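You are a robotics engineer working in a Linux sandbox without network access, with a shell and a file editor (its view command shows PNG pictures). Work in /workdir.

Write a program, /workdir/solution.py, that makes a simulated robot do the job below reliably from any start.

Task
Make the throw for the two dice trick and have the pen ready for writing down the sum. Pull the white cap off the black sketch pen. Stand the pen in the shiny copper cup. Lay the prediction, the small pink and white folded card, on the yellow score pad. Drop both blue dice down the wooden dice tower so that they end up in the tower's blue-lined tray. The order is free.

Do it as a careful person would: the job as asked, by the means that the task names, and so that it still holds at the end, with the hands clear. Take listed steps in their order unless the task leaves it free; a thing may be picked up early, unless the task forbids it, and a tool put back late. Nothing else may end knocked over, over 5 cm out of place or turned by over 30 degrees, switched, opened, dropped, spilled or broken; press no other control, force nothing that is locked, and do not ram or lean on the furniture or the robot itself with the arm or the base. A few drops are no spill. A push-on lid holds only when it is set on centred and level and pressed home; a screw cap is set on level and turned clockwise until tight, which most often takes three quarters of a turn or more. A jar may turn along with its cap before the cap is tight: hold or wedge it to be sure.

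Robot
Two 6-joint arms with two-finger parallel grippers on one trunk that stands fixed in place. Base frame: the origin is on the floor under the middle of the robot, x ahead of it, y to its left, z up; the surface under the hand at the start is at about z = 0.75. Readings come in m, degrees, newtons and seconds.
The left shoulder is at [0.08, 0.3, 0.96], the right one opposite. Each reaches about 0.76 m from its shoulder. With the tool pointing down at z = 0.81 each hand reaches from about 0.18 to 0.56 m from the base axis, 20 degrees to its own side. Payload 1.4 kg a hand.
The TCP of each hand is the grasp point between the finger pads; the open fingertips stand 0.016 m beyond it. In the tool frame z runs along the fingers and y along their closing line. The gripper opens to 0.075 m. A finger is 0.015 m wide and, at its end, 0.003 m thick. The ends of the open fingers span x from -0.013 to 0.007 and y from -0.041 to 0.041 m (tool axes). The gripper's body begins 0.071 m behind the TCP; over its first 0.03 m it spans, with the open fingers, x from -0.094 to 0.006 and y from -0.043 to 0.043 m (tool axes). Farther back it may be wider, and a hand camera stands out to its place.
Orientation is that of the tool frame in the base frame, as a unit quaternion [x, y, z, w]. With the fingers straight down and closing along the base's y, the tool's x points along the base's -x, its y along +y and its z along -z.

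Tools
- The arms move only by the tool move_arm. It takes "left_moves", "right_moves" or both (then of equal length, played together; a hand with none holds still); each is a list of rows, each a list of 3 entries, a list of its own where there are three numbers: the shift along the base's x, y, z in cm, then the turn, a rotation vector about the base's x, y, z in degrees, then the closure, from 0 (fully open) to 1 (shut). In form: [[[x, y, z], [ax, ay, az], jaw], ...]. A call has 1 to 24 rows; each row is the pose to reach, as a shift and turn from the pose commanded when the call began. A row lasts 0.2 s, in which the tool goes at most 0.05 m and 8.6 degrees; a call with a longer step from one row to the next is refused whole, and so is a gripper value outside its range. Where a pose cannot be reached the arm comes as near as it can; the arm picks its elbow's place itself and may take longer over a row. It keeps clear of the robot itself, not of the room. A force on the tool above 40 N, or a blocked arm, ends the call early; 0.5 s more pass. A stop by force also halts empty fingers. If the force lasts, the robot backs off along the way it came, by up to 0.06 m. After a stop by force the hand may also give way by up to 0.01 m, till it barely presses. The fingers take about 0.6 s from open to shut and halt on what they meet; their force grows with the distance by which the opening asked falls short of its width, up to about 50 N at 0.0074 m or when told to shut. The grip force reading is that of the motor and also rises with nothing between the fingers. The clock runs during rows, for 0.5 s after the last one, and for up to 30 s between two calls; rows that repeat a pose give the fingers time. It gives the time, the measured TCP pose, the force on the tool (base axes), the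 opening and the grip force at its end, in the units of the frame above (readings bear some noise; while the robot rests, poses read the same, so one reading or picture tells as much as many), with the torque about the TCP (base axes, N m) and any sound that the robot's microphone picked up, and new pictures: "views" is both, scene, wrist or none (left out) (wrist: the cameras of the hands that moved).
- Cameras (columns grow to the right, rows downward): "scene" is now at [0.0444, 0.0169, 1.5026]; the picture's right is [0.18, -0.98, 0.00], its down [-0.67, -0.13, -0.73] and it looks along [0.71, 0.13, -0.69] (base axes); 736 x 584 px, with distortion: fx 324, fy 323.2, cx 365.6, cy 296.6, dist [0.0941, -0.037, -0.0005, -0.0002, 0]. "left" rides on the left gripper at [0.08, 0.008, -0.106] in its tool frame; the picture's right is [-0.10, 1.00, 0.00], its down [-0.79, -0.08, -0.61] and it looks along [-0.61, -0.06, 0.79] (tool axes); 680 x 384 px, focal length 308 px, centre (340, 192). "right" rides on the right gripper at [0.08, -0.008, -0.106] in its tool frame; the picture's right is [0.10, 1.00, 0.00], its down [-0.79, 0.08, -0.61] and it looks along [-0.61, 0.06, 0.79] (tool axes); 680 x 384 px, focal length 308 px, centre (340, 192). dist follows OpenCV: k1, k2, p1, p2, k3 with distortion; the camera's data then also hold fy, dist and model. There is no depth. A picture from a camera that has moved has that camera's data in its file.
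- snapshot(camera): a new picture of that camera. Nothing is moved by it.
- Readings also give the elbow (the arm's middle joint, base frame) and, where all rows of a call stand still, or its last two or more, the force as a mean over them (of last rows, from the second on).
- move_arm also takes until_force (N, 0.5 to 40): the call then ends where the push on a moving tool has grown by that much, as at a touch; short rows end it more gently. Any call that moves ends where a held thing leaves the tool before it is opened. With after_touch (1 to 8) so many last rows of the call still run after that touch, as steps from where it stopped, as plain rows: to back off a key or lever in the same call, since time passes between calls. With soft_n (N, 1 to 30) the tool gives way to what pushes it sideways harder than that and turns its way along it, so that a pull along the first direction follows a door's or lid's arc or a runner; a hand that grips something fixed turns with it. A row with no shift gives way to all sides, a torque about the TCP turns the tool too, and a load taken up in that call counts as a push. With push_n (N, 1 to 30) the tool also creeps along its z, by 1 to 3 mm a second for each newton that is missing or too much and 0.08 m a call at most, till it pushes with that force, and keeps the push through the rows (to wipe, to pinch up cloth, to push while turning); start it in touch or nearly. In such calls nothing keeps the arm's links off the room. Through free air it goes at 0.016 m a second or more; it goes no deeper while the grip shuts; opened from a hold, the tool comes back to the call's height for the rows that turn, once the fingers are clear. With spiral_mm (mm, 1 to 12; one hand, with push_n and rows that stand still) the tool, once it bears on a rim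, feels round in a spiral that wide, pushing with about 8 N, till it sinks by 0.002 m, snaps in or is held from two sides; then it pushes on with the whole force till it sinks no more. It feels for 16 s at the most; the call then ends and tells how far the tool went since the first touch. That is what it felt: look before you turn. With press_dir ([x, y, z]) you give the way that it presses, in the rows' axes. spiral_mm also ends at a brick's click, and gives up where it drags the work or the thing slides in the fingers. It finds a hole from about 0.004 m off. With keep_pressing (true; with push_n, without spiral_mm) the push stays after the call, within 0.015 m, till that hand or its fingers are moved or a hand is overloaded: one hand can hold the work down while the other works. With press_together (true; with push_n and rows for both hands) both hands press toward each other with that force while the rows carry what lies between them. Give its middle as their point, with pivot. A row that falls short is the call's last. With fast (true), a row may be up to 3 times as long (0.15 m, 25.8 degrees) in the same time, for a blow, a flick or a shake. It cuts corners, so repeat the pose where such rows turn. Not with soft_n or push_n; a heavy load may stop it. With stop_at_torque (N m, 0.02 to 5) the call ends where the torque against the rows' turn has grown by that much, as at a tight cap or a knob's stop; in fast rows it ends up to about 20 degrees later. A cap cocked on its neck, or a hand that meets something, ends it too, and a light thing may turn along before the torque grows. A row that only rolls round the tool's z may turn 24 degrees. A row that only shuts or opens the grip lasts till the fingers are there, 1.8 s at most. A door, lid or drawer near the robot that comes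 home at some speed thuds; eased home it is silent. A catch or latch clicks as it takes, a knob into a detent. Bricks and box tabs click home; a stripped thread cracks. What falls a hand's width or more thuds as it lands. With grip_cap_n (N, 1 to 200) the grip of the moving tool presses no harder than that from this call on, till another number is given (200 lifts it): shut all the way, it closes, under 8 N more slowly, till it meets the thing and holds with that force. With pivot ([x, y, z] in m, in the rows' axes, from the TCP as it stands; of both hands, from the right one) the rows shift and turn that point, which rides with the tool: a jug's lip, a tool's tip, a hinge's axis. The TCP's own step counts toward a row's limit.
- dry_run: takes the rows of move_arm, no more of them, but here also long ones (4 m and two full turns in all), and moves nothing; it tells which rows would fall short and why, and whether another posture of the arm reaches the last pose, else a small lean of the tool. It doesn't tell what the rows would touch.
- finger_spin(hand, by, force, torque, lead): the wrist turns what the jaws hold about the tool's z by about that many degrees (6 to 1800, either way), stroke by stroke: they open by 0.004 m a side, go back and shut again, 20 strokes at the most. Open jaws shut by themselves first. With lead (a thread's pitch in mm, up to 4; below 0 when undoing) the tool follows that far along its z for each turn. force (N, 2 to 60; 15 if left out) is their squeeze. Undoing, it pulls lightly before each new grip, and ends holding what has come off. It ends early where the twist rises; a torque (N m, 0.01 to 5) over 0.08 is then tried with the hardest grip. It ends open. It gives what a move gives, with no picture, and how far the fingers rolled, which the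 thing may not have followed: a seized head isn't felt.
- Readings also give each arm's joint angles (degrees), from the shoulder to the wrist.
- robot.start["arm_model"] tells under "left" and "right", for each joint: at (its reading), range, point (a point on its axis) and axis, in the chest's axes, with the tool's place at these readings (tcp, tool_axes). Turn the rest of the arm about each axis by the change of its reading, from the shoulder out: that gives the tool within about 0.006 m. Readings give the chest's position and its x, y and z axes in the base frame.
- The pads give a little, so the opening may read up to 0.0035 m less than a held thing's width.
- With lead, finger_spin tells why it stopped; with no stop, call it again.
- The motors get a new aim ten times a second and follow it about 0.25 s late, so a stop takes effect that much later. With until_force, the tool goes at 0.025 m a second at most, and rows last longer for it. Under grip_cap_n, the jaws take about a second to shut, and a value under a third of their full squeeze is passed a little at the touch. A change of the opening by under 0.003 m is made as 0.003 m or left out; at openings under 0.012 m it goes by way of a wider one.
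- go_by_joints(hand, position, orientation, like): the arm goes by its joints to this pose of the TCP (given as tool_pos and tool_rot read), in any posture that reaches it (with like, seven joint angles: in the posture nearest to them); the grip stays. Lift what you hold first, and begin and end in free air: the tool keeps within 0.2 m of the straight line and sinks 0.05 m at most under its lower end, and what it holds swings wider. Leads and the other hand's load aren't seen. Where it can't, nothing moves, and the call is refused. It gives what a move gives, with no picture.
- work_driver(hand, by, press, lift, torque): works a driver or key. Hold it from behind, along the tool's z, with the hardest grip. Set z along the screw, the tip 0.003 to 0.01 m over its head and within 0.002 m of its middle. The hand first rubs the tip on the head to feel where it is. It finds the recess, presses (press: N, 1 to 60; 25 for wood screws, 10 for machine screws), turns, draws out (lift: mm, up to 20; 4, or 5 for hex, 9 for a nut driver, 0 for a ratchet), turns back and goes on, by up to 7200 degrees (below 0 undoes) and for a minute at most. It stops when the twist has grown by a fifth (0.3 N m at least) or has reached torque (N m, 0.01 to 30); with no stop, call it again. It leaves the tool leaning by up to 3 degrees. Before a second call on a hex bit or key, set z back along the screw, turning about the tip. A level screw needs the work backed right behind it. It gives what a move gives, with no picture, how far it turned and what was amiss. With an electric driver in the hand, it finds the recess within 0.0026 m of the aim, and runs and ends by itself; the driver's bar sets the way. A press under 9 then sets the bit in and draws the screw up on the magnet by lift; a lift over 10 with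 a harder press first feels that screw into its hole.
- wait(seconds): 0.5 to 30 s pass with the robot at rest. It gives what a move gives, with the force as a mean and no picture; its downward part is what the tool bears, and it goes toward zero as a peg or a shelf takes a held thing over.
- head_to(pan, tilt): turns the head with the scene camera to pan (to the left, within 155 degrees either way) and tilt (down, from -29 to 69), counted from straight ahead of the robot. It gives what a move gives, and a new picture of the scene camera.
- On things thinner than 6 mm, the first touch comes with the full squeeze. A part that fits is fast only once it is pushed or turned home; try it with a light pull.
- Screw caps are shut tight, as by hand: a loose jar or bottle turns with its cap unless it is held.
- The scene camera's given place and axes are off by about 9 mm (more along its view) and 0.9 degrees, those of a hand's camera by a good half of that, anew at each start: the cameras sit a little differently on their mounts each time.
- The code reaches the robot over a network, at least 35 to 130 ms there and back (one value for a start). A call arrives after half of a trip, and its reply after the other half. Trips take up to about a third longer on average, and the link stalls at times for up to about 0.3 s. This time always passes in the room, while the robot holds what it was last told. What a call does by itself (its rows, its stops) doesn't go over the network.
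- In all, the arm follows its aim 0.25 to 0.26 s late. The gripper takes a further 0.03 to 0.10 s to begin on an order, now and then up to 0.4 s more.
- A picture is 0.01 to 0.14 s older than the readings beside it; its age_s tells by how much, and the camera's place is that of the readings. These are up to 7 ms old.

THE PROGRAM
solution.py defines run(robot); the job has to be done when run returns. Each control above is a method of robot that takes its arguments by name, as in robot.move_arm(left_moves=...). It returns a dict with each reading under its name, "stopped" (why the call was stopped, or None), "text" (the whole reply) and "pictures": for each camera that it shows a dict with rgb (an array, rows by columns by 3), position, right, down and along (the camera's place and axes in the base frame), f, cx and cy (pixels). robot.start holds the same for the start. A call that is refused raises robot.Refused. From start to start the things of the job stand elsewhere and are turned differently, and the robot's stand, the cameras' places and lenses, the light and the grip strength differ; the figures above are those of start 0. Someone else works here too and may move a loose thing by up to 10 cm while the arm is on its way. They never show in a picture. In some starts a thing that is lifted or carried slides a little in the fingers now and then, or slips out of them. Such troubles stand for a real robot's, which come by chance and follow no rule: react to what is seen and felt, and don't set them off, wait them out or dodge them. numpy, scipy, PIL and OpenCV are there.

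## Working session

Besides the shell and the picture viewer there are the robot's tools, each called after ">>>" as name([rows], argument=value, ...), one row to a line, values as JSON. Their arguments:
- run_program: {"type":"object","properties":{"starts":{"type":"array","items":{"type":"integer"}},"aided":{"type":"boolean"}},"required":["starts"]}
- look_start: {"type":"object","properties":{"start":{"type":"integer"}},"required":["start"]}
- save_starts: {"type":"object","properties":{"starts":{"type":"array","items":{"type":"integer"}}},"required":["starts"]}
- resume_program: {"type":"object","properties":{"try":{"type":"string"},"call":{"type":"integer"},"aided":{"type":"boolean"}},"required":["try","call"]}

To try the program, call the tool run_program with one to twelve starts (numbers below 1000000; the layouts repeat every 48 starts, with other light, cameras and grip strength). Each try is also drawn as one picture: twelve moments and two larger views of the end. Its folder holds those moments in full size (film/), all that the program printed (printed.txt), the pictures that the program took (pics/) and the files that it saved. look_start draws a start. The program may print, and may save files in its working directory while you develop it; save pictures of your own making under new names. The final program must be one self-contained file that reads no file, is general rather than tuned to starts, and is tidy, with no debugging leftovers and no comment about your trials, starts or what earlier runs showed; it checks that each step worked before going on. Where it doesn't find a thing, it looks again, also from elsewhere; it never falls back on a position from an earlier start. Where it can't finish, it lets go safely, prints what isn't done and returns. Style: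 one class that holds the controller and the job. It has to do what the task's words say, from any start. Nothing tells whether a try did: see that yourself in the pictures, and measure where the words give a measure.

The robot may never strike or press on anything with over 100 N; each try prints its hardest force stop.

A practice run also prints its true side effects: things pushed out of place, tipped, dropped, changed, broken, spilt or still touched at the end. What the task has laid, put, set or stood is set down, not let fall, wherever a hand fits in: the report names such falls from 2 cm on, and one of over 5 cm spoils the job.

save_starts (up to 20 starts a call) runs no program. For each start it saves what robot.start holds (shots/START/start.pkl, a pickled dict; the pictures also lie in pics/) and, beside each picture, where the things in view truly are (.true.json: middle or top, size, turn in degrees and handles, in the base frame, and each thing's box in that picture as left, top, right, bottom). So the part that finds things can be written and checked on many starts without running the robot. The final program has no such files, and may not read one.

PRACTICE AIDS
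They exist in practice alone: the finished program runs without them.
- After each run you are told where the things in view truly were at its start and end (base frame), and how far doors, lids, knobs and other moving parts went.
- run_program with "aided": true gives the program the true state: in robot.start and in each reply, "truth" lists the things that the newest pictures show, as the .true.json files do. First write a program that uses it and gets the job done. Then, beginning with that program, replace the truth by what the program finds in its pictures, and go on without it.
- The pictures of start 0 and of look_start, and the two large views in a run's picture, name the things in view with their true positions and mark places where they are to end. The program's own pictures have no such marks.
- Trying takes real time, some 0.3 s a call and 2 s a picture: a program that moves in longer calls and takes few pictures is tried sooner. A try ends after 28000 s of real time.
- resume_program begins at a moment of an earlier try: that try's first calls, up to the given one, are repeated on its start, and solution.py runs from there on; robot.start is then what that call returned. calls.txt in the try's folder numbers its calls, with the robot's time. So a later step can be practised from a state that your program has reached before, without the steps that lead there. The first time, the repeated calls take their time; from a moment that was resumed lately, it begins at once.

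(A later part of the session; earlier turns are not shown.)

```bash
cd /workdir; cat src/a_head.py src/b_geom.py src/c_vision.py
```

```text
"""Two dice trick: dice down the tower, card on the pad, pen uncapped and stood in the cup.

The arms and cameras are only roughly calibrated, so every hand picture is matched against the
head camera's picture of the mottled table top. That refines a model of the joint and mount errors,
and all things and poses are then handled in one true frame (metres, degrees).
"""
from collections import Counter, namedtuple
from contextlib import suppress
from itertools import product

import cv2
import numpy as np
from scipy.optimize import least_squares
from scipy.sparse.csgraph import dijkstra
from scipy.spatial.distance import cdist
from scipy.spatial.transform import Rotation

HANDS = ("left", "right")
SIDE = {"left": 1, "right": -1}
OTHER = {"left": "right", "right": "left"}
TABLE = 0.75
MOST_STEPS, MOST_SETBACKS = 30, 8
UP = np.array([0.0, 0.0, 1.0])

# The arm: six joints, from the shoulder to the wrist.
UPPER_ARM, FOREARM, WRIST, ELBOW_BEND = 0.264, 0.2522, 0.074, 13.76
WRIST_TO_TCP = np.array([0.044, 0.0, 0.1663])
JOINT_LOW = np.array([-140.0, -84.0, 31.0, -85.0, 6.0, -114.0])
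JOINT_HIGH = np.array([140.0, 114.0, 168.0, 85.0, 174.0, 114.0])
JOINT_FRICTION = np.array([0.15, 0.6, 0.4, 0.25, 0.28, 0.28])
JOINT_PLAY = np.array([0.15, 0.12, 0.15, 0.25, 0.25, 0.3])
JOINT_SWEEP = np.radians([0.55, 0.55, 0.45, 0.25, 0.18, 0.11])
PARKED = np.array([-70.0, 4.0, 104.0, 66.0, 90.0, 0.0])
FULL_OPENING = 0.075
FINGERTIP = np.array([(0.006, 0.0, 0.0155), (-0.005, 0.0, 0.015)])
PINCH, PINCH_IN_AIR = np.array([0.001, 0.0, 0.01]), np.array([-0.001, 0.0, 0.006])
PALM = np.array([-0.03, 0.0, -0.045])
SIGHT = np.array([-0.42, 0.0, 0.91])
HOVER = 0.05
MARGIN, WIDE_BERTH = 0.004, 0.03
TRUNK = [(np.array([0.0, 0.0, 0.8]), np.eye(3), np.array([0.17, 0.45, 0.078]), 0.0),
         (np.array([0.0, 0.0, 1.2]), np.eye(3), 0.4 * UP, 0.08),
         (np.array([0.06, 0.3, 0.91]), np.eye(3), 0.09 * UP, 0.07),
         (np.array([0.06, -0.3, 0.91]), np.eye(3), 0.09 * UP, 0.07)]

# Expected size of the calibration errors. Head: turn and shift of its camera. Each arm: joint
# zeros, sag under torque, play under gravity, turn and shift of its camera.
HEAD_ERROR = [0.6, 0.6, 0.6, 0.005, 0.005, 0.012]
ARM_ERROR = [0.8, 0.8, 0.8, 2.0, 2.0, 3.5, 0.05, 0.08, 0.3, 0.3, 0.15, 0.15,
             0.35, 0.35, 0.35, 0.0035, 0.0035, 0.007]
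ERROR_SIZE = np.array(HEAD_ERROR + ARM_ERROR + ARM_ERROR)
ERROR_PART = {"scene": slice(0, 6), "left": slice(6, 24), "right": slice(24, 42)}

# The map of the table top.
MAP_CORNER, MAP_CELL, MAP_SHAPE = np.array([0.16, -0.72]), 0.002, (420, 720)
CLUTTER_HEIGHT = 0.03
SEARCH_SPOTS = [np.array([x, y, TABLE]) for x, y in ((0.42, 0.36), (0.66, 0.36), (0.68, 0.1), (0.42, 0.1),
                                                     (0.42, -0.16), (0.66, -0.16), (0.68, -0.42), (0.42, -0.42))]

# The things. Like a pose of the TCP, a place is a point and axes; its point is level with the underside.
DIE = 0.018
CUP_RIM, CUP_FOOT, CUP_HEIGHT, CUP_FLOOR = 0.039, 0.022, 0.081, 0.004
PAD_HALF, PAD_BINDING, PAD_HEIGHT = (0.0525, 0.065), 0.018, 0.008
CARD_HALF, LEAF_LENGTH, LEAF_SLOPE = (0.022, 0.0145), 0.029, 60.0
PEN_LENGTH, PEN_RADIUS, BARREL_END = 0.128, 0.004, 0.104
CAP_LENGTH, CAP_RADIUS = 0.034, 0.005
TRAY_HALF, TRAY_HEIGHT, TRAY_FLOOR, TRAY_WALL = (0.056, 0.135), 0.03, 0.008, 0.008
SHAFT_MIDDLE, SHAFT_HALF, SHAFT_HEIGHT = 0.079, 0.048, 0.23
BAFFLE_END, OVER_TRAY = np.array([0.0, 0.089, 0.18]), np.array([0.0, -0.09, 0.074])


# ---------------------------------------------------------------------------- geometry

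def rot_x(degrees):
    c, s = np.cos(np.radians(degrees)), np.sin(np.radians(degrees))
    return np.array([[1, 0, 0], [0, c, -s], [0, s, c]])


def rot_y(degrees):
    c, s = np.cos(np.radians(degrees)), np.sin(np.radians(degrees))
    return np.array([[c, 0, s], [0, 1, 0], [-s, 0, c]])


def rot_z(degrees):
    c, s = np.cos(np.radians(degrees)), np.sin(np.radians(degrees))
    return np.array([[c, -s, 0], [s, c, 0], [0, 0, 1]])


def rot_vector(vector):
    return cv2.Rodrigues(np.radians(vector))[0]


def turn_between(before, after):
    """Rotation vector, in degrees about the base's axes, from one orientation to another."""
    return Rotation.from_matrix(after @ before.T).as_rotvec(degrees=True)


def wrap(degrees, period=360.0):
    return (degrees + period / 2) % period - period / 2


def heading_of(vector):
    return np.degrees(np.arctan2(vector[1], vector[0]))


def length(vector):
    return float(np.linalg.norm(vector))


def placed(pose, points):
    return points @ pose[1].T + pose[0]


def chain(outer, inner):
    return placed(outer, inner[0]), outer[1] @ inner[1]


def undo(pose):
    return -pose[0] @ pose[1], pose[1].T


def raised(pose, rise):
    return pose[0] + rise * UP, pose[1]


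def drawn_back(pose, stroke):
    """A pose of the TCP shifted level, against the way that the fingers point."""
    return pose[0] - stroke * rot_z(heading_of(pose[1][:, 2]))[:, 0], pose[1]


def lying(point, heading, level=TABLE):
    return np.array([point[0], point[1], level]), rot_z(heading)


def first(option):
    return option[0]


def tool_axes(heading, tilt=0.0, roll=0.0):
    """Fingers tilted from straight down toward a heading; unrolled, they close level."""
    return rot_z(heading) @ rot_y(180.0 - tilt) @ rot_z(roll)


def arm_base(hand):
    return np.array([0.06, 0.3 * SIDE[hand], 0.96])


def range_from(hand, point):
    return length((point[:2] - arm_base(hand)[:2]))


def hands_by_range(point):
    return sorted(HANDS, key=lambda hand: range_from(hand, point))


def bearing_from(hand, point):
    return heading_of(point[:2] - arm_base(hand)[:2])


def arm_chain(hand, joints):
    """Shoulder, elbow, the two wrist joints, the axis of the second, the TCP and the tool's axes."""
    side = SIDE[hand]
    swing = rot_z(-side * joints[0])
    shoulder = arm_base(hand) + 0.02 * swing[:, 0]
    elbow = shoulder + UPPER_ARM * swing @ rot_y(joints[1])[:, 2]
    pitch_joint = elbow + FOREARM * swing @ rot_y(joints[1] + joints[2] - ELBOW_BEND)[:, 2]
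    pitched = swing @ rot_y(joints[1] + joints[2] + joints[3])
    yaw_joint = pitch_joint + WRIST * pitched[:, 2]
    axes = pitched @ rot_x(-side * (joints[4] - 90.0)) @ rot_z(-side * joints[5])
    return shoulder, elbow, pitch_joint, yaw_joint, -pitched[:, 0], yaw_joint + axes @ WRIST_TO_TCP, axes


def forward(hand, joints):
    return arm_chain(hand, joints)[-2:]


def inverse(hand, position, axes):
    """The joint angles for a pose of the TCP, or None where it is out of reach."""
    side = SIDE[hand]
    wrist = position - axes @ WRIST_TO_TCP - arm_base(hand)
    swing = heading_of(wrist)
    local = rot_z(-swing) @ axes
    pitch = np.degrees(np.arctan2(local[0, 2], local[2, 2])) % 360
    yaw = -np.degrees(np.arcsin(np.clip(local[1, 2], -1, 1)))
    roll = heading_of((rot_y(pitch) @ rot_x(yaw)).T @ local[:, 0])
    out = np.hypot(wrist[0], wrist[1]) - 0.02 - WRIST * np.sin(np.radians(pitch))
    up = wrist[2] - WRIST * np.cos(np.radians(pitch))
    cosine = (out ** 2 + up ** 2 - UPPER_ARM ** 2 - FOREARM ** 2) / (2 * UPPER_ARM * FOREARM)
    if abs(cosine) > 1:
        return None
    bend = np.arccos(cosine)
    lift = np.degrees(np.arctan2(out, up) - np.arctan2(FOREARM * np.sin(bend), UPPER_ARM + FOREARM * cosine))
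    elbow = np.degrees(bend) + ELBOW_BEND
    return np.array([-side * swing, lift, elbow, pitch - lift - elbow, 90.0 - side * yaw, -side * roll])


def solve(hand, position, axes):
    """The joint angles for a pose of the TCP, or None where they would leave their ranges."""
    joints = inverse(hand, position, axes)
    return joints if joints is not None and (JOINT_LOW < joints).all() and (joints < JOINT_HIGH).all() else None


def gravity_torques(hand, joints):
    """Rough torque of the arm's weight on the shoulder, the elbow and the first two wrist joints."""
    shoulder, elbow, pitch_joint, yaw_joint, yaw_axis, _, axes = arm_chain(hand, joints)
    centres = np.array([(shoulder + elbow) / 2, (elbow + pitch_joint) / 2, (pitch_joint + yaw_joint) / 2,
                        yaw_joint, yaw_joint + 0.06 * axes[:, 2]])
    weights = np.array([14.0, 10.0, 4.5, 4.0, 6.0])
    pitch_axis = rot_z(-SIDE[hand] * joints[0])[:, 1]
    hinges = ((shoulder, pitch_axis, 0), (elbow, pitch_axis, 1), (pitch_joint, pitch_axis, 2),
              (yaw_joint, SIDE[hand] * yaw_axis, 4))
    levers = [(weights[link:] @ (centres[link:] - point), axis) for point, axis, link in hinges]
    return np.array([lever[0] * axis[1] - lever[1] * axis[0] for lever, axis in levers])


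def joint_errors(errors, torques):
    """How far the joints truly stand from their readings."""
    offsets = errors[:6].copy()
    offsets[1:5] += (errors[6:10] + [0.04, 0.06, 0.15, 0.15]) * torques
    offsets[3:5] += (errors[10:12] + 0.1) * np.tanh(torques[2:] / 0.05)
    return offsets


def box(low, high):
    return np.array(list(product(*zip(low, high))), float)


def ring(radius, height, count=20):
    angles = np.linspace(0, 2 * np.pi, count, endpoint=False)
    return np.stack([radius * np.cos(angles), radius * np.sin(angles), np.full(count, height)], axis=1)


def finger_solids(opening):
    """Convex pieces of the fingers and the gripper's body, in the tool frame."""
    tip = [(6, 0, 15.5), (6, 3, 15.5), (-4, 0, 15), (-4, 3, 15)]
    waist = [(6, 0, -10), (6, 7.3, -10), (-29.5, 0, -10)]
    root = [(6, 23.5, -50), (6, 25, -70), (6, 0, -70), (-70, 0, -50), (-94, 0, -60), (-94, 25, -60)]
    solids = [(np.array(piece) / 1000 + [0, opening / 2, 0]) * [1, side, 1]
              for side in (1, -1) for piece in (tip + waist, waist + root)]
    return solids + [box((-0.094, -0.05, -0.09), (0.006, 0.05, -0.064))]


def hand_spheres(opening, mount):
    """Spheres (x, y, z, radius) that cover the hand and its camera, in the tool frame."""
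    finger = np.array([(5, 1.5, 14, 2), (-7, 1.5, 13, 3), (2, 3, 0, 4), (0, 5, -15, 6), (-2, 9, -32, 9),
                       (-5, 13, -55, 12), (-17, 3, 0, 4), (-28, 4, -15, 6), (-42, 7, -34, 9),
                       (-62, 10, -52, 11), (-84, 13, -65, 12), (-35, 13, -58, 13)]) / 1000
    finger = finger + [0, opening / 2, 0, 0]
    rail = [(x, y, -0.078, 0.016) for x in (-0.008, -0.044, -0.08) for y in (-0.03, 0.0, 0.03)]
    motors = [(-0.044, 0, -0.11, 0.032), (-0.044, 0, -0.165, 0.034), (-0.08, 0, -0.10, 0.018)]
    stalk = [(x, 0, -0.116, 0.008) for x in (0.0, 0.025, 0.05, 0.07)]
    camera = mount[0] + box((-0.011, -0.011, -0.023), (0.011, 0.011, -0.001)) @ mount[1]
    return np.vstack([finger, finger * [1, -1, 1, 1], rail, motors, stalk, np.c_[camera, np.full(8, 0.002)]])


def arm_spheres(hand, joints, on_hand):
    """Spheres that cover the arm from the elbow on, in the base frame; those on the hand come first."""
    _, elbow, pitch_joint, yaw_joint, yaw_axis, position, axes = arm_chain(hand, joints)
    links = [(*(yaw_joint + 0.055 * yaw_axis), 0.04), (*pitch_joint, 0.045), (*elbow, 0.055)]
    links += [(*(elbow + share * (pitch_joint - elbow)), 0.042) for share in (0.25, 0.5, 0.75)]
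    return np.vstack([np.c_[on_hand[:, :3] @ axes.T + position, on_hand[:, 3]], links])


def arm_solids(hand, joints):
    """Convex solids that cover the arm up to the gripper's body, in the base frame."""
    shoulder, elbow, pitch_joint, yaw_joint, yaw_axis, *pose = arm_chain(hand, joints)
    ball = np.vstack([ring(0.7, -0.7, 8), ring(1, 0, 12), ring(0.7, 0.7, 8), UP, -UP])
    links = ((shoulder, elbow, 0.07), (elbow, pitch_joint, 0.06), (pitch_joint, yaw_joint + 0.055 * yaw_axis, 0.052))
    on_hand = (box((-0.1, -0.045, -0.21), (0.0, 0.045, -0.08)), box((0.0, -0.025, -0.14), (0.105, 0.025, -0.095)))
    return ([np.vstack([start + radius * ball, end + radius * ball]) for start, end, radius in links] +
            [placed(pose, solid) for solid in on_hand])


def solid_distance(solid, points):
    """Distance of points from a block: centre, axes, half sizes and the radius round its z axis."""
    centre, axes, half, radius = solid
    beyond = np.abs((points - centre) @ axes) - half
    flat = np.linalg.norm(np.maximum(beyond[:, :2], 0), axis=1) + np.minimum(beyond[:, :2].max(axis=1), 0) - radius
    return np.hypot(np.maximum(flat, 0), np.maximum(beyond[:, 2], 0)) + np.minimum(np.maximum(flat, beyond[:, 2]), 0)


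def share_hidden(points, camera, solids):
    """The share of some points that solids hide, or nearly hide, from a camera."""
    lines = np.linspace(points, [camera], 16)[1:].reshape(-1, 3)
    gaps = np.reshape([solid_distance(solid, lines) for solid in solids], (-1, len(points)))
    return (gaps < 0.01).any(axis=0).mean()


# ---------------------------------------------------------------------------- pictures

def ramp(values, low, high):
    return np.clip((values - low) / (high - low), 0, 1)


def disc(radius):
    return cv2.getStructuringElement(cv2.MORPH_ELLIPSE, (2 * radius + 1,) * 2)


def make_view(picture, zoom=1):
    """A picture without lens distortion, split into log colour ratios and brightness."""
    lens = np.array([[picture["f"], 0, picture["cx"]], [0, picture.get("fy", picture["f"]), picture["cy"]], [0, 0, 1]])
    rgb = np.asarray(picture["rgb"], np.float32)
    zoomed = np.diag([zoom, zoom, 1.0]) @ lens
    if zoom != 1 or "dist" in picture:
        size = (rgb.shape[1] * zoom, rgb.shape[0] * zoom)
        maps = cv2.initUndistortRectifyMap(lens, np.array(picture.get("dist", [0.0] * 5), float), None, zoomed,
                                           size, cv2.CV_32FC1)
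        rgb = cv2.remap(rgb, *maps, cv2.INTER_LINEAR)
    smooth = cv2.GaussianBlur(rgb, (0, 0), 0.9) + 4
    return {"lens": zoomed, "red": np.log(smooth[..., 0] / smooth[..., 1]), "light": smooth[..., 1].copy(),
            "warm": np.log(smooth[..., 1] / smooth[..., 2]), "colours": {}, "grounds": {}, "zoom": zoom,
            "valid": np.ones(rgb.shape[:2], np.float32), "at": np.array(picture["position"], float),
            "axes": np.array([picture["right"], picture["down"], picture["along"]], float)}


def project(view, points):
    seen = (points - view["at"]) @ view["axes"].T @ view["lens"].T
    return seen[..., :2] / np.maximum(seen[..., 2:], 0.005)


def sight_lines(view, pixels):
    """Directions, in the camera's own axes, through pixels."""
    return np.c_[pixels, np.ones(len(pixels))] @ np.linalg.inv(view["lens"]).T


def onto_level(at, directions, height):
    return at + directions * (height - at[2]) / np.minimum(directions[:, 2:], -1e-3)


def map_points(cells):
    return np.c_[MAP_CORNER + MAP_CELL * np.asarray(cells, float), np.full(len(cells), TABLE)]


def map_range(point):
    """The distance of each cell of the map from a point."""
    rows, columns = np.ogrid[:MAP_SHAPE[0], :MAP_SHAPE[1]]
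    row, column = (point[:2] - MAP_CORNER) / MAP_CELL
    return np.hypot(rows - row, columns - column) * MAP_CELL


def map_distance(taken):
    """The distance of each cell of the map from the nearest one that is taken."""
    return cv2.distanceTransform(np.uint8(~taken), cv2.DIST_L2, 5).clip(0, 500) * MAP_CELL


def map_cells(points):
    cells = np.rint((np.atleast_2d(points)[:, :2] - MAP_CORNER) / MAP_CELL).astype(int)
    return tuple(np.clip(cells, 0, np.array(MAP_SHAPE) - 1).T)


def to_map(view, image, height=TABLE):
    """An image laid flat on a level plane: rows run along x, columns along y."""
    plane = np.array([[0, MAP_CELL, MAP_CORNER[0]], [MAP_CELL, 0, MAP_CORNER[1]], [0, 0, height]])
    plane[:, 2] -= view["at"]
    warp = view["lens"] @ view["axes"] @ plane
    flat = cv2.warpPerspective(image, warp, MAP_SHAPE[::-1], flags=cv2.INTER_LINEAR | cv2.WARP_INVERSE_MAP)
    rows, columns = np.ogrid[:MAP_SHAPE[0], :MAP_SHAPE[1]]
    return flat * (warp[2, 0] * columns + warp[2, 1] * rows + warp[2, 2] > 0.02)


def paint(image, view, solids, value, margin=0):
    """Draws the outlines of convex solids, filled, into an image."""
    for solid in solids:
        ahead = solid[(solid - view["at"]) @ view["axes"][2] > 0.01]
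        if len(ahead):
            hull = cv2.convexHull(np.clip(project(view, ahead), -4000, 4000).astype(np.int32))
            cv2.fillConvexPoly(image, hull, value)
            cv2.polylines(image, [hull], True, value, 2 * margin + 1)
    return image


def bare_table(view):
    red, warm = view["red"], view["warm"]
    bare = (red > 0.24) & (red + warm < 1.3) & (warm > -0.3) & (warm < np.minimum(1.2 * red - 0.1, 0.45))
    return bare.astype(np.float32) * view["valid"]


def table_points(view):
    """Points all over the table top: the convex hull of the largest stretch of its colour."""
    bare = cv2.morphologyEx(bare_table(view).astype(np.uint8), cv2.MORPH_OPEN, np.ones((13, 13)))
    outline = max(cv2.findContours(bare, cv2.RETR_EXTERNAL, cv2.CHAIN_APPROX_SIMPLE)[0], key=cv2.contourArea)
    inside = cv2.fillConvexPoly(np.zeros_like(bare), cv2.convexHull(outline), 1)
    pixels = np.argwhere(inside[::6, ::6])[:, ::-1] * 6
    return onto_level(view["at"], sight_lines(view, pixels) @ view["axes"], TABLE)


def table_pattern(view, farthest=2.0):
    """The table top's mottling on the map, with even contrast, and where it is known."""
    known = to_map(view, cv2.erode(bare_table(view), np.ones((9, 9)))) > 0.99
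    known = (known & (map_range(view["at"]) < farthest)).astype(np.float32)
    red = to_map(view, view["red"]).astype(np.float32)

    def local_mean(image, size):
        return cv2.GaussianBlur(image * known, (0, 0), size) / (cv2.GaussianBlur(known, (0, 0), size) + 1e-3)

    detail = local_mean(red, 1.2) - local_mean(red, 4.5)
    return np.clip(detail / (local_mean(np.abs(detail), 8) + 0.003), -2.5, 2.5) * known, known


def match_patches(seen, reference, reach, most=70, half=14):
    """Map cells of patches of one table pattern, and where they lie in another."""
    (pattern, known), (target, target_known) = seen, reference
    size, border = 2 * half + 1, half + reach
    usable = (cv2.blur(known, (size, size)) > 0.7) & (cv2.blur(target_known, (size, size)) > 0.5)
    target = np.pad(target, border)
    cells = np.argwhere(usable[half:-half:6, half:-half:6]) * 6 + half
    sources, found = [], []
    for row, column in cells[np.random.default_rng(0).permutation(len(cells))[:most]]:
        fit = cv2.matchTemplate(target[row:row + 2 * border + 1, column:column + 2 * border + 1],
                                pattern[row - half:row + half + 1, column - half:column + half + 1],
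                                cv2.TM_CCOEFF_NORMED)
        i, j = np.unravel_index(fit.argmax(), fit.shape)
        if fit[i, j] > 0.4 and 0 < min(i, j) and max(i, j) < 2 * reach:
            peak = [(a - c) / (2 * min(a - 2 * b + c, -1e-6)) for a, b, c in (fit[i - 1:i + 2, j], fit[i, j - 1:j + 2])]
            sources.append((row, column))
            found.append((row + i - reach + peak[0], column + j - reach + peak[1]))
    return np.array(sources, float), np.array(found, float)


def agreeing_matches(sources, found, tolerance):
    """Only the matches that one view of a plane explains."""
    if len(sources) < 10:
        return [], []
    _, agree = cv2.findHomography(sources, found, cv2.RANSAC, tolerance)
    agree = np.zeros(len(sources), bool) if agree is None else agree.ravel() > 0
    if agree.sum() < max(10, 0.3 * len(sources)):
        return [], []
    return map_points(sources[agree]), map_points(found[agree])


def climb(score, start, steps, rounds=4):
    """Pattern search for a high score; returns the score and its place."""
    best, steps = np.array(start, float), np.array(steps, float)
    top, tried = score(best), set()
    moves = [move for move in product(*[(1, -1, 0) if step else (0,) for step in steps]) if 0 < np.abs(move).sum() < 3]
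    for _ in range(rounds):
        for _ in range(12):
            before = top
            for move in moves:
                trial = best + move * steps
                if (key := tuple(trial.round(7))) not in tried and (value := score(trial)) > top:
                    top, best = value, trial
                tried.add(key)
            if top == before:
                break
        steps = steps / 2
    return top, best


def sample(image, pixels):
    pixels = np.asarray(pixels, np.float32).reshape(-1, 1, 2)
    return cv2.remap(image, pixels, None, cv2.INTER_LINEAR, borderMode=cv2.BORDER_REPLICATE)[:, 0]


def camera_shift(views, mount):
    """How far a hand's camera sits from its given place, by the open fingers' outline, and how clear that is."""
    corners = np.array([(6, 21.3, -45), (6, 7.3, -10), (6, 5.4, 0), (6, 3.4, 12), (6, 1.5, 15.5), (2, 0, 15.3),
                        (-4, 0, 14), (-15, 0, 4), (-29, 0, -9.5)]) / 1000 + [0, FULL_OPENING / 2, 0]
    stations = np.linspace(0, len(corners) - 1, 57)
    outline = np.stack([np.interp(stations, np.arange(len(corners)), corners[:, k]) for k in range(3)], axis=1)
    images = [np.dstack([view["red"], view["warm"], 0.3 * np.log(view["light"])]) for view in views]

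    def contrast(shift, gap):
        steps = []
        for side in (1, -1):
            edge = project({"at": mount[0] + shift, "axes": mount[1], "lens": views[0]["lens"]}, outline * [1, side, 1])
            along = np.gradient(edge, axis=0)
            outward = gap * along[:, ::-1] * [-1, 1] / np.linalg.norm(along, axis=1, keepdims=True)
            steps += [sample(image, edge + outward) - sample(image, edge - outward) for image in images]
        return np.tanh(np.linalg.norm(steps, axis=-1) / 0.35).mean()

    grid = np.array(list(product(range(-5, 6), range(-5, 6), range(-4, 5)))) * [0.0025, 0.0025, 0.006] @ mount[1]
    shift = max(grid, key=lambda s: contrast(s, 5.0))
    axes = mount[1] * [[1], [1], [3]]
    for gap, step in ((4.0, 0.001), (1.8, 0.0005)):
        quality, more = climb(lambda s: contrast(shift + s @ axes, gap), np.zeros(3), [step] * 3)
        shift = shift + more @ axes
    return shift, quality
```

```bash
cd /workdir; cat src/d_things.py
```

```text
# ---------------------------------------------------------------------------- things

def block(half, low, high, middle=(0.0, 0.0)):
    return box((-half[0], -half[1], low), (half[0], half[1], high)) + [*middle, 0.0]


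def rod(start, end, radius):
    """A round rod that lies along x."""
    return np.vstack([ring(radius, x, 8)[:, ::-1] for x in (start, end)]) + CAP_RADIUS * UP


HINGE = np.array([(-CARD_HALF[0], -CARD_HALF[1], 0.001), (CARD_HALF[0], -CARD_HALF[1], 0.001)])
CARD = [block(CARD_HALF, 0, 0.001),
        np.vstack([HINGE, HINGE + LEAF_LENGTH * rot_x(LEAF_SLOPE)[:, 1], HINGE + 0.026 * rot_x(45)[:, 1]])]
CUBE = block((DIE / 2, DIE / 2), 0, DIE)
THROW = CUBE + TRAY_FLOOR * UP
TOWER = [block((SHAFT_HALF, SHAFT_HALF), 0, SHAFT_HEIGHT, (0, SHAFT_MIDDLE)), block(TRAY_HALF, 0, TRAY_HEIGHT)]
OPEN_TOWER = [block((SHAFT_HALF, SHAFT_HALF), 0, BAFFLE_END[2], (0, SHAFT_MIDDLE)), TOWER[1]] + [
    block((SHAFT_HALF, 0.001), 0, SHAFT_HEIGHT - 0.004, (0, SHAFT_HALF - 0.003)) @ rot_z(turn) + [0, SHAFT_MIDDLE, 0]
    for turn in range(0, 360, 90)]
LINING = block((TRAY_HALF[0] - TRAY_WALL, 0.07), 0.018, 0.018, (0, -0.055))
TRAY_SPOTS = list(product((-0.035, 0.0, 0.035), (-0.115, -0.075, -0.035, 0.005), [0.018]))
CUP = np.vstack([ring(CUP_FOOT, 0), ring(CUP_RIM, CUP_HEIGHT)])
PAD = block((PAD_HALF[0], PAD_HALF[1] + PAD_BINDING), 0, PAD_HEIGHT)
BARREL, PLUG = rod(0, PEN_LENGTH, PEN_RADIUS), rod(0, 0.005, PEN_RADIUS)
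CAP = rod(-CAP_LENGTH / 2, CAP_LENGTH / 2, CAP_RADIUS)
CAP_ON = rod(BARREL_END, BARREL_END + CAP_LENGTH, CAP_RADIUS)
PEN = np.vstack([BARREL[:8], CAP_ON[8:]])

# body: its convex solids. parts: solids, colour and weight of what is matched in pictures. period: the turn
# after which it looks the same. mark: what stands out best. least: the likeness from which it counts as found.
Kind = namedtuple("Kind", "body parts period mark shade least")
KINDS = {
    "tower": Kind(TOWER, [(TOWER, "tower", 0.8), ([LINING], "lining", 0.2)], 360, TOWER[0], "wood", 0.45),
    "cup": Kind([CUP], [([ring(CUP_RIM, CUP_HEIGHT)], "copper", 1)], 0, block((0.03, 0.03), CUP_HEIGHT, CUP_HEIGHT),
                "copper", 0.5),
    "pad": Kind([PAD], [([block(PAD_HALF, 0, PAD_HEIGHT)], "white", 1)], 180, block((0.06, 0.06), 0, 0), "white", 0.65),
    "die": Kind([CUBE], [([CUBE], "blue", 1)], 90, block((DIE / 2, DIE / 2), DIE / 2, DIE / 2), "blue", 0.45),
    "pen": Kind([PEN], [([PEN], "thin", 0.6), ([CAP_ON], "ivory", 0.4)], 360, PEN, "thin", 0.45),
    "barrel": Kind([BARREL], [([BARREL], "thin", 0.8), ([PLUG], "ivory", 0.2)], 360, BARREL, "thin", 0.45),
    "card": Kind(CARD, [(CARD, "pale", 1)], 360, block((0.017, 0.017), 0.01, 0.01), "pale", 0.58),
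    "cap": Kind([CAP], [([CAP], "ivory", 1)], 180, CAP, "ivory", 0.55),
    "throw": Kind([THROW], [([THROW], "spotted", 1)], 90, block((DIE / 2, DIE / 2), DIE, DIE), "spotted", 0.2),
}
TARGETS, DICE = ("tower", "cup", "pad"), ("first die", "second die")


def kind_of(name):
    return KINDS[name.split()[-1]]


def body_of(name, place):
    return [placed(place, solid) for solid in kind_of(name).body]


def middle_of(name, place):
    return placed(place, kind_of(name).mark.mean(axis=0))


def radius_of(name):
    return np.ptp(np.vstack(kind_of(name).body), axis=0).max() / 2


def bounds(name, place):
    """Blocks that cover a thing; the tower's mouth is left open."""
    if name == "cup":
        return [(placed(place, (share - 1 / 6) * CUP_HEIGHT * UP), place[1], CUP_HEIGHT / 6 * UP,
                 CUP_FOOT + share * (CUP_RIM - CUP_FOOT)) for share in (1 / 3, 2 / 3, 1)]
    return [(placed(place, (solid.min(axis=0) + solid.max(axis=0)) / 2), place[1], np.ptp(solid, axis=0) / 2, 0.0)
            for solid in (OPEN_TOWER if name == "tower" else kind_of(name).body)]


def ground(view, name):
    """A channel of a view as it would be with nothing on the table."""
    if name not in view["grounds"]:
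        bare = bare_table(view)
        small = [cv2.resize(image, None, fx=0.125, fy=0.125, interpolation=cv2.INTER_AREA)
                 for image in (view[name] * bare, bare)]
        total, weight = (cv2.GaussianBlur(image, (0, 0), 3) + 0.02 * cv2.GaussianBlur(image, (0, 0), 12) +
                         1e-4 * (image.mean() + 1e-3) for image in small)
        view["grounds"][name] = cv2.resize(total / weight, bare.shape[::-1])
    return view["grounds"][name]


def off_median(image):
    """How far each pixel, of values from -1 to 7, lies above the median of its neighbourhood."""
    small = cv2.resize(image, None, fx=0.5, fy=0.5, interpolation=cv2.INTER_AREA)
    median = cv2.medianBlur(np.uint8(np.clip(32 * small + 32.5, 0, 255)), 27)
    return image - cv2.resize(median.astype(np.float32) / 32 - 1, image.shape[::-1])


def colour(view, name):
    """How well each pixel has a named colour, from 0 to 1."""
    red, warm, light = view["red"], view["warm"], view["light"]
    halo = disc(view["zoom"])

    def of(other):
        return colour(view, other)

    def excess(channel):
        return view[channel] - ground(view, channel)

    recipes = {
        "grey": lambda: ramp(red / ground(view, "red"), 0.85, 0.5) * ramp(red + warm, -0.6, -0.3),
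        "gain": lambda: light / ground(view, "light"),
        "pale": lambda: cv2.erode(of("grey") * ramp(of("gain"), 0.5, 0.85), halo),
        "white": lambda: cv2.erode(of("grey") * ramp(of("gain"), 1.3, 1.9), halo),
        "dull": lambda: ramp(off_median(red), -0.08, -0.22),
        "stark": lambda: ramp(np.abs(off_median(np.log(light))), 0.25, 0.5) * ramp(red, 0.45, 0.3),
        "thin": lambda: np.maximum(of("dull"), of("stark")),
        "ivory": lambda: cv2.erode(ramp(off_median(np.log(light)), 0.25, 0.6) * ramp(red, 0.4, 0.25), halo),
        "lining": lambda: ramp(red + warm, 0.1, -0.3),
        "blue": lambda: cv2.morphologyEx(of("lining"), cv2.MORPH_CLOSE, np.ones((5, 5))),
        "pips": lambda: ramp(cv2.morphologyEx(np.log(light), cv2.MORPH_TOPHAT, disc(4)), 0.12, 0.3) * of("blue"),
        "spotted": lambda: cv2.erode(cv2.dilate(of("pips"), disc(6)), disc(3)),
        "copper": lambda: ramp(excess("red") + excess("warm"), 0.2, 0.55) * ramp(red, 0.4, 0.6),
        "wood": lambda: ramp(excess("warm") - excess("red"), 0.1, 0.25) * ramp(red, 0.06, 0.14),
        "tower": lambda: np.maximum(of("wood"), ramp(red + warm, 0.3, 0.0) * ramp(of("gain"), 2, 1.5)),
    }
    if name not in view["colours"]:
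        view["colours"][name] = recipes[name]().astype(np.float32)
    return view["colours"][name]


def evidence(view, solids, name, unsure=()):
    """A colour's vote and the share that can be seen, within the outlines of convex solids and round them."""
    outlines = [project(view, solid) for solid in solids]
    corners = np.vstack(outlines)
    band = int(np.clip(0.25 * np.sqrt(cv2.contourArea(cv2.convexHull(corners.astype(np.float32)))), 4, 18))
    low, high = corners.min(axis=0).astype(int) - band - 1, corners.max(axis=0).astype(int) + band + 2
    start, end = np.maximum(low, 0), np.minimum(high, view["valid"].shape[::-1])
    if (end <= start).any() or (high - low).max() > 1200:
        return np.zeros((2, 2))
    inside, around = np.zeros((2, *(high - low)[::-1]), np.uint8)
    for outline in outlines:
        hull = cv2.convexHull(np.rint((outline - low) * 16).astype(np.int32))
        cv2.fillConvexPoly(inside, hull, 255, cv2.LINE_AA, 4)
        cv2.polylines(around, [hull], True, 255, 2 * band, cv2.LINE_AA, 4)
    around = cv2.subtract(around, inside)
    for solid in unsure:
        cv2.fillConvexPoly(around, cv2.convexHull(np.rint(project(view, solid) - low).astype(np.int32)), 0)
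    window = np.s_[start[1]:end[1], start[0]:end[0]]
    crop = np.s_[start[1] - low[1]:end[1] - low[1], start[0] - low[0]:end[0] - low[0]]
    valid = view["valid"][window]
    vote = (colour(view, name)[window] - 0.5) * valid
    return np.array([[np.vdot(image, mask[crop].astype(np.float32)) / (cv2.sumElems(mask)[0] + 1)
                      for image in (vote, valid)] for mask in (inside, around)])


def telling_views(name, place, views):
    """The cup is known by its mouth, which has to be seen from above."""
    lines = [view["at"] - middle_of(name, place) for view in views] if name == "cup" else [UP] * len(views)
    return [view for view, line in zip(views, lines) if line[2] > 0.4 * length(line)]


def likeness(name, place, views, sharpness=2):
    """From 0 to 1: how well a thing's colours fill its outline and, with some `sharpness`, end at it."""
    unsure, total = body_of(name, place) if name == "cup" else [], 0.0
    for solids, shade, weight in kind_of(name).parts:
        votes = np.zeros((2, 2))
        for view in telling_views(name, place, views):
            votes += evidence(view, [placed(place, solid) for solid in solids], shade, unsure)
        fill, spill = votes[:, 0] / np.maximum(votes[:, 1], 0.5)
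        total += weight * (0.5 + fill) * (0.5 - spill) ** sharpness
    return total


def share_seen(name, place, views):
    shares = [evidence(view, body_of(name, place), "gain")[0, 1] for view in telling_views(name, place, views)]
    return max(shares, default=0.0)


def fit_place(name, views, middle, headings=None, level=TABLE):
    """The best likeness and place of a thing whose mark lies near a point."""
    kind = kind_of(name)
    size, centre = np.ptp(kind.mark, axis=0)[:2], kind.mark.mean(axis=0)
    steps = np.r_[size / 4, np.clip(12 * size.min() / size.max(), 3, 12) * (kind.period > 0)]

    def improve(place, steps, rounds):
        def varied(values):
            return chain(place, lying(centre + [*values[:2], 0] - rot_z(values[2]) @ centre, values[2], 0.0))

        quality, values = climb(lambda values: likeness(name, varied(values), views), np.zeros(3), steps, rounds)
        return quality, varied(values)

    headings = np.arange(0, max(kind.period, 1), 30) if headings is None else headings
    rough = [improve(lying(middle - rot_z(heading) @ centre, heading, level), steps * [1, 1, 0], 2)
             for heading in headings]
    return max((improve(place, steps, 5) for _, place in sorted(rough, key=first)[-3:]), key=first)


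def without_slide(name, place, last):
    """A rod with a hidden end seems to slide along itself; where it lies on its last line, that is taken back."""
    aside = placed(undo(last), middle_of(name, place))[1]
    turn = wrap(heading_of(place[1][:, 0]) - heading_of(last[1][:, 0]), 180)
    if abs(aside) > 0.01 or abs(turn) > 10:
        return place
    centre = kind_of(name).mark.mean(axis=0)
    return chain(last, lying(centre + [0, aside, 0] - rot_z(turn) @ centre, turn, 0.0))


def find(name, views, region, count=3):
    """Likenesses and places of what looks like a thing in a region of the map."""
    kind = kind_of(name)
    half = np.ptp(kind.mark, axis=0)[:2] / 2 / MAP_CELL
    reach = int(1.8 * half.max()) + 4
    grid = np.stack(np.mgrid[-reach:reach + 1, -reach:reach + 1], axis=-1)
    turns = [0] if half[0] == half[1] else np.arange(0, 180, 25 * half[1] / half[0] + 4)
    low, high = TABLE + kind.mark[:, 2].min(), TABLE + kind.mark[:, 2].max()
    flat = np.mean([np.minimum(to_map(view, shade * view["valid"], low),
                               1 - to_map(view, (1 - shade) * view["valid"], high))
                    for view in views for shade in [colour(view, kind.shade)]], axis=0)
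    answers = []
    for turn in turns:
        beyond = (np.abs(grid @ rot_z(turn)[:2, :2]) - half).max(axis=-1)
        inside, around = beyond < 0, (beyond > 1) & (beyond < 3 + 0.6 * half.min())
        answers.append(cv2.filter2D(flat, -1, (inside / inside.sum() - around / around.sum()).astype(np.float32)))
    best, found = np.max(answers, axis=0) * region, []
    while len(found) < count and best.max() > 0.12:
        cell = np.unravel_index(best.argmax(), best.shape)
        turn, middle = turns[np.argmax([answer[cell] for answer in answers])], map_points([cell])[0]
        headings = np.arange(turn, turn + kind.period, 180) if len(turns) > 1 else None
        found.append(fit_place(name, views, middle, headings))
        best[map_range(middle) < 0.008 + 1.4 * half.max() * MAP_CELL] = 0
    return found


# ---------------------------------------------------------------------------- grasps

def pinch(point, heading, tilt, floor=None, lean=0.0):
    """The pose of the TCP, in a thing's frame, with the fingertips round a point and `floor` above its underside."""
    axes = rot_x(lean) @ tool_axes(heading, tilt)
    position = np.array(point, float) - axes @ (PINCH_IN_AIR if floor is None else PINCH)
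    if floor is not None:
        position[2] = floor - (FINGERTIP @ axes.T)[:, 2].min()
    return position, axes


# Costs and grasps. The card is taken by the faces of its raised leaf, the pen with the fingertips on the table.
TILTS = (0, 15, 30, 42, 52)
DIE_GRASPS = [((wrap(heading, 90) / 20) ** 2 + tilt / 60, pinch((0, 0, DIE / 2), heading, tilt, 0.002))
              for heading in range(0, 360, 15) for tilt in TILTS if heading % 90 != 45]
CARD_GRASPS = [(abs(tilt) / 60 + cost, pinch((0, 0, 0.018), heading, tilt, floor, lean))
               for heading in (0, 180) for tilt in (-30, -15) + TILTS
               for cost, floor, lean in ((0, 0.007, 0), (4, 0.014, 0), (5, 0.01, 15), (5, 0.01, -15),
                                         (9, 0.013, 28), (9, 0.013, -28))]
PEN_GRASPS = [(tilt / 60 + 100 * abs(along - 0.06), pinch((along, 0, PEN_RADIUS), heading, tilt, -0.002))
              for along in (0.06, 0.025, 0.095) for heading in (0, 180) for tilt in TILTS]
BUTT = np.array([0.024, 0.0, PEN_RADIUS])
BUTT_GRASPS = [(abs(tilt - 40) / 20, pinch(BUTT, 0, tilt, -0.002)) for tilt in (35, 40, 48)]
CAP_GRASP = pinch((BARREL_END + 0.021, 0, CAP_RADIUS), 180, 52)
CAP_SEAT = np.array([BARREL_END + CAP_LENGTH / 2, 0.0, 0.0]), np.eye(3)
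TIP_GRASP = pinch((BARREL_END - 0.012, 0, CAP_RADIUS), 180, 55)
NO_LOAD = np.zeros((0, 4))
OPENINGS = {"die": 0.05, "card": 0.048, "pen": 0.036, "barrel": 0.036, "cap": 0.03}
HELD_WIDTHS = {"die": (0.012, 0.027), "card": (0.004, 0.014), "pen": (0.003, 0.011), "barrel": (0.003, 0.011),
               "cap": (0.004, 0.013)}
DROP_OPENING = 0.03
FALLS = (0.036, 0.043, 0.055, 0.07)
UNGUARDED = 14
RAKE_TIP = np.array([0.012, 0.0, -0.005])
STROKES = (0.07, 0.04, 0.025)
PULLS = (0.07, 0.1)


def opening_for(name):
    return OPENINGS[name.split()[-1]]


def load_spheres(name, grasp):
    """Spheres that mark out a held thing, in the tool frame."""
    points = np.vstack(kind_of(name).body)
    corners = box(points.min(axis=0), points.max(axis=0))
    centres = placed(undo(grasp), np.vstack([corners, (corners + corners.mean(axis=0)) / 2]))
    return np.c_[centres, np.full(len(centres), 0.001)]


def hardship(hand, pose, clearance, rise):
    """How awkward it is to come down onto a pose; infinite where it can't be done."""
    postures = []
    for step in {0.0, rise}:
        postures.append(solve(hand, *raised(pose, step)))
        if postures[-1] is None:
            return np.inf
    gap, slack = min(map(clearance, postures)), np.minimum(postures - JOINT_LOW, JOINT_HIGH - postures).min()
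    return np.inf if gap < 0.002 else 3 * ramp(gap, 0.025, 0.0) ** 2 + ramp(slack, 15, 0)
```

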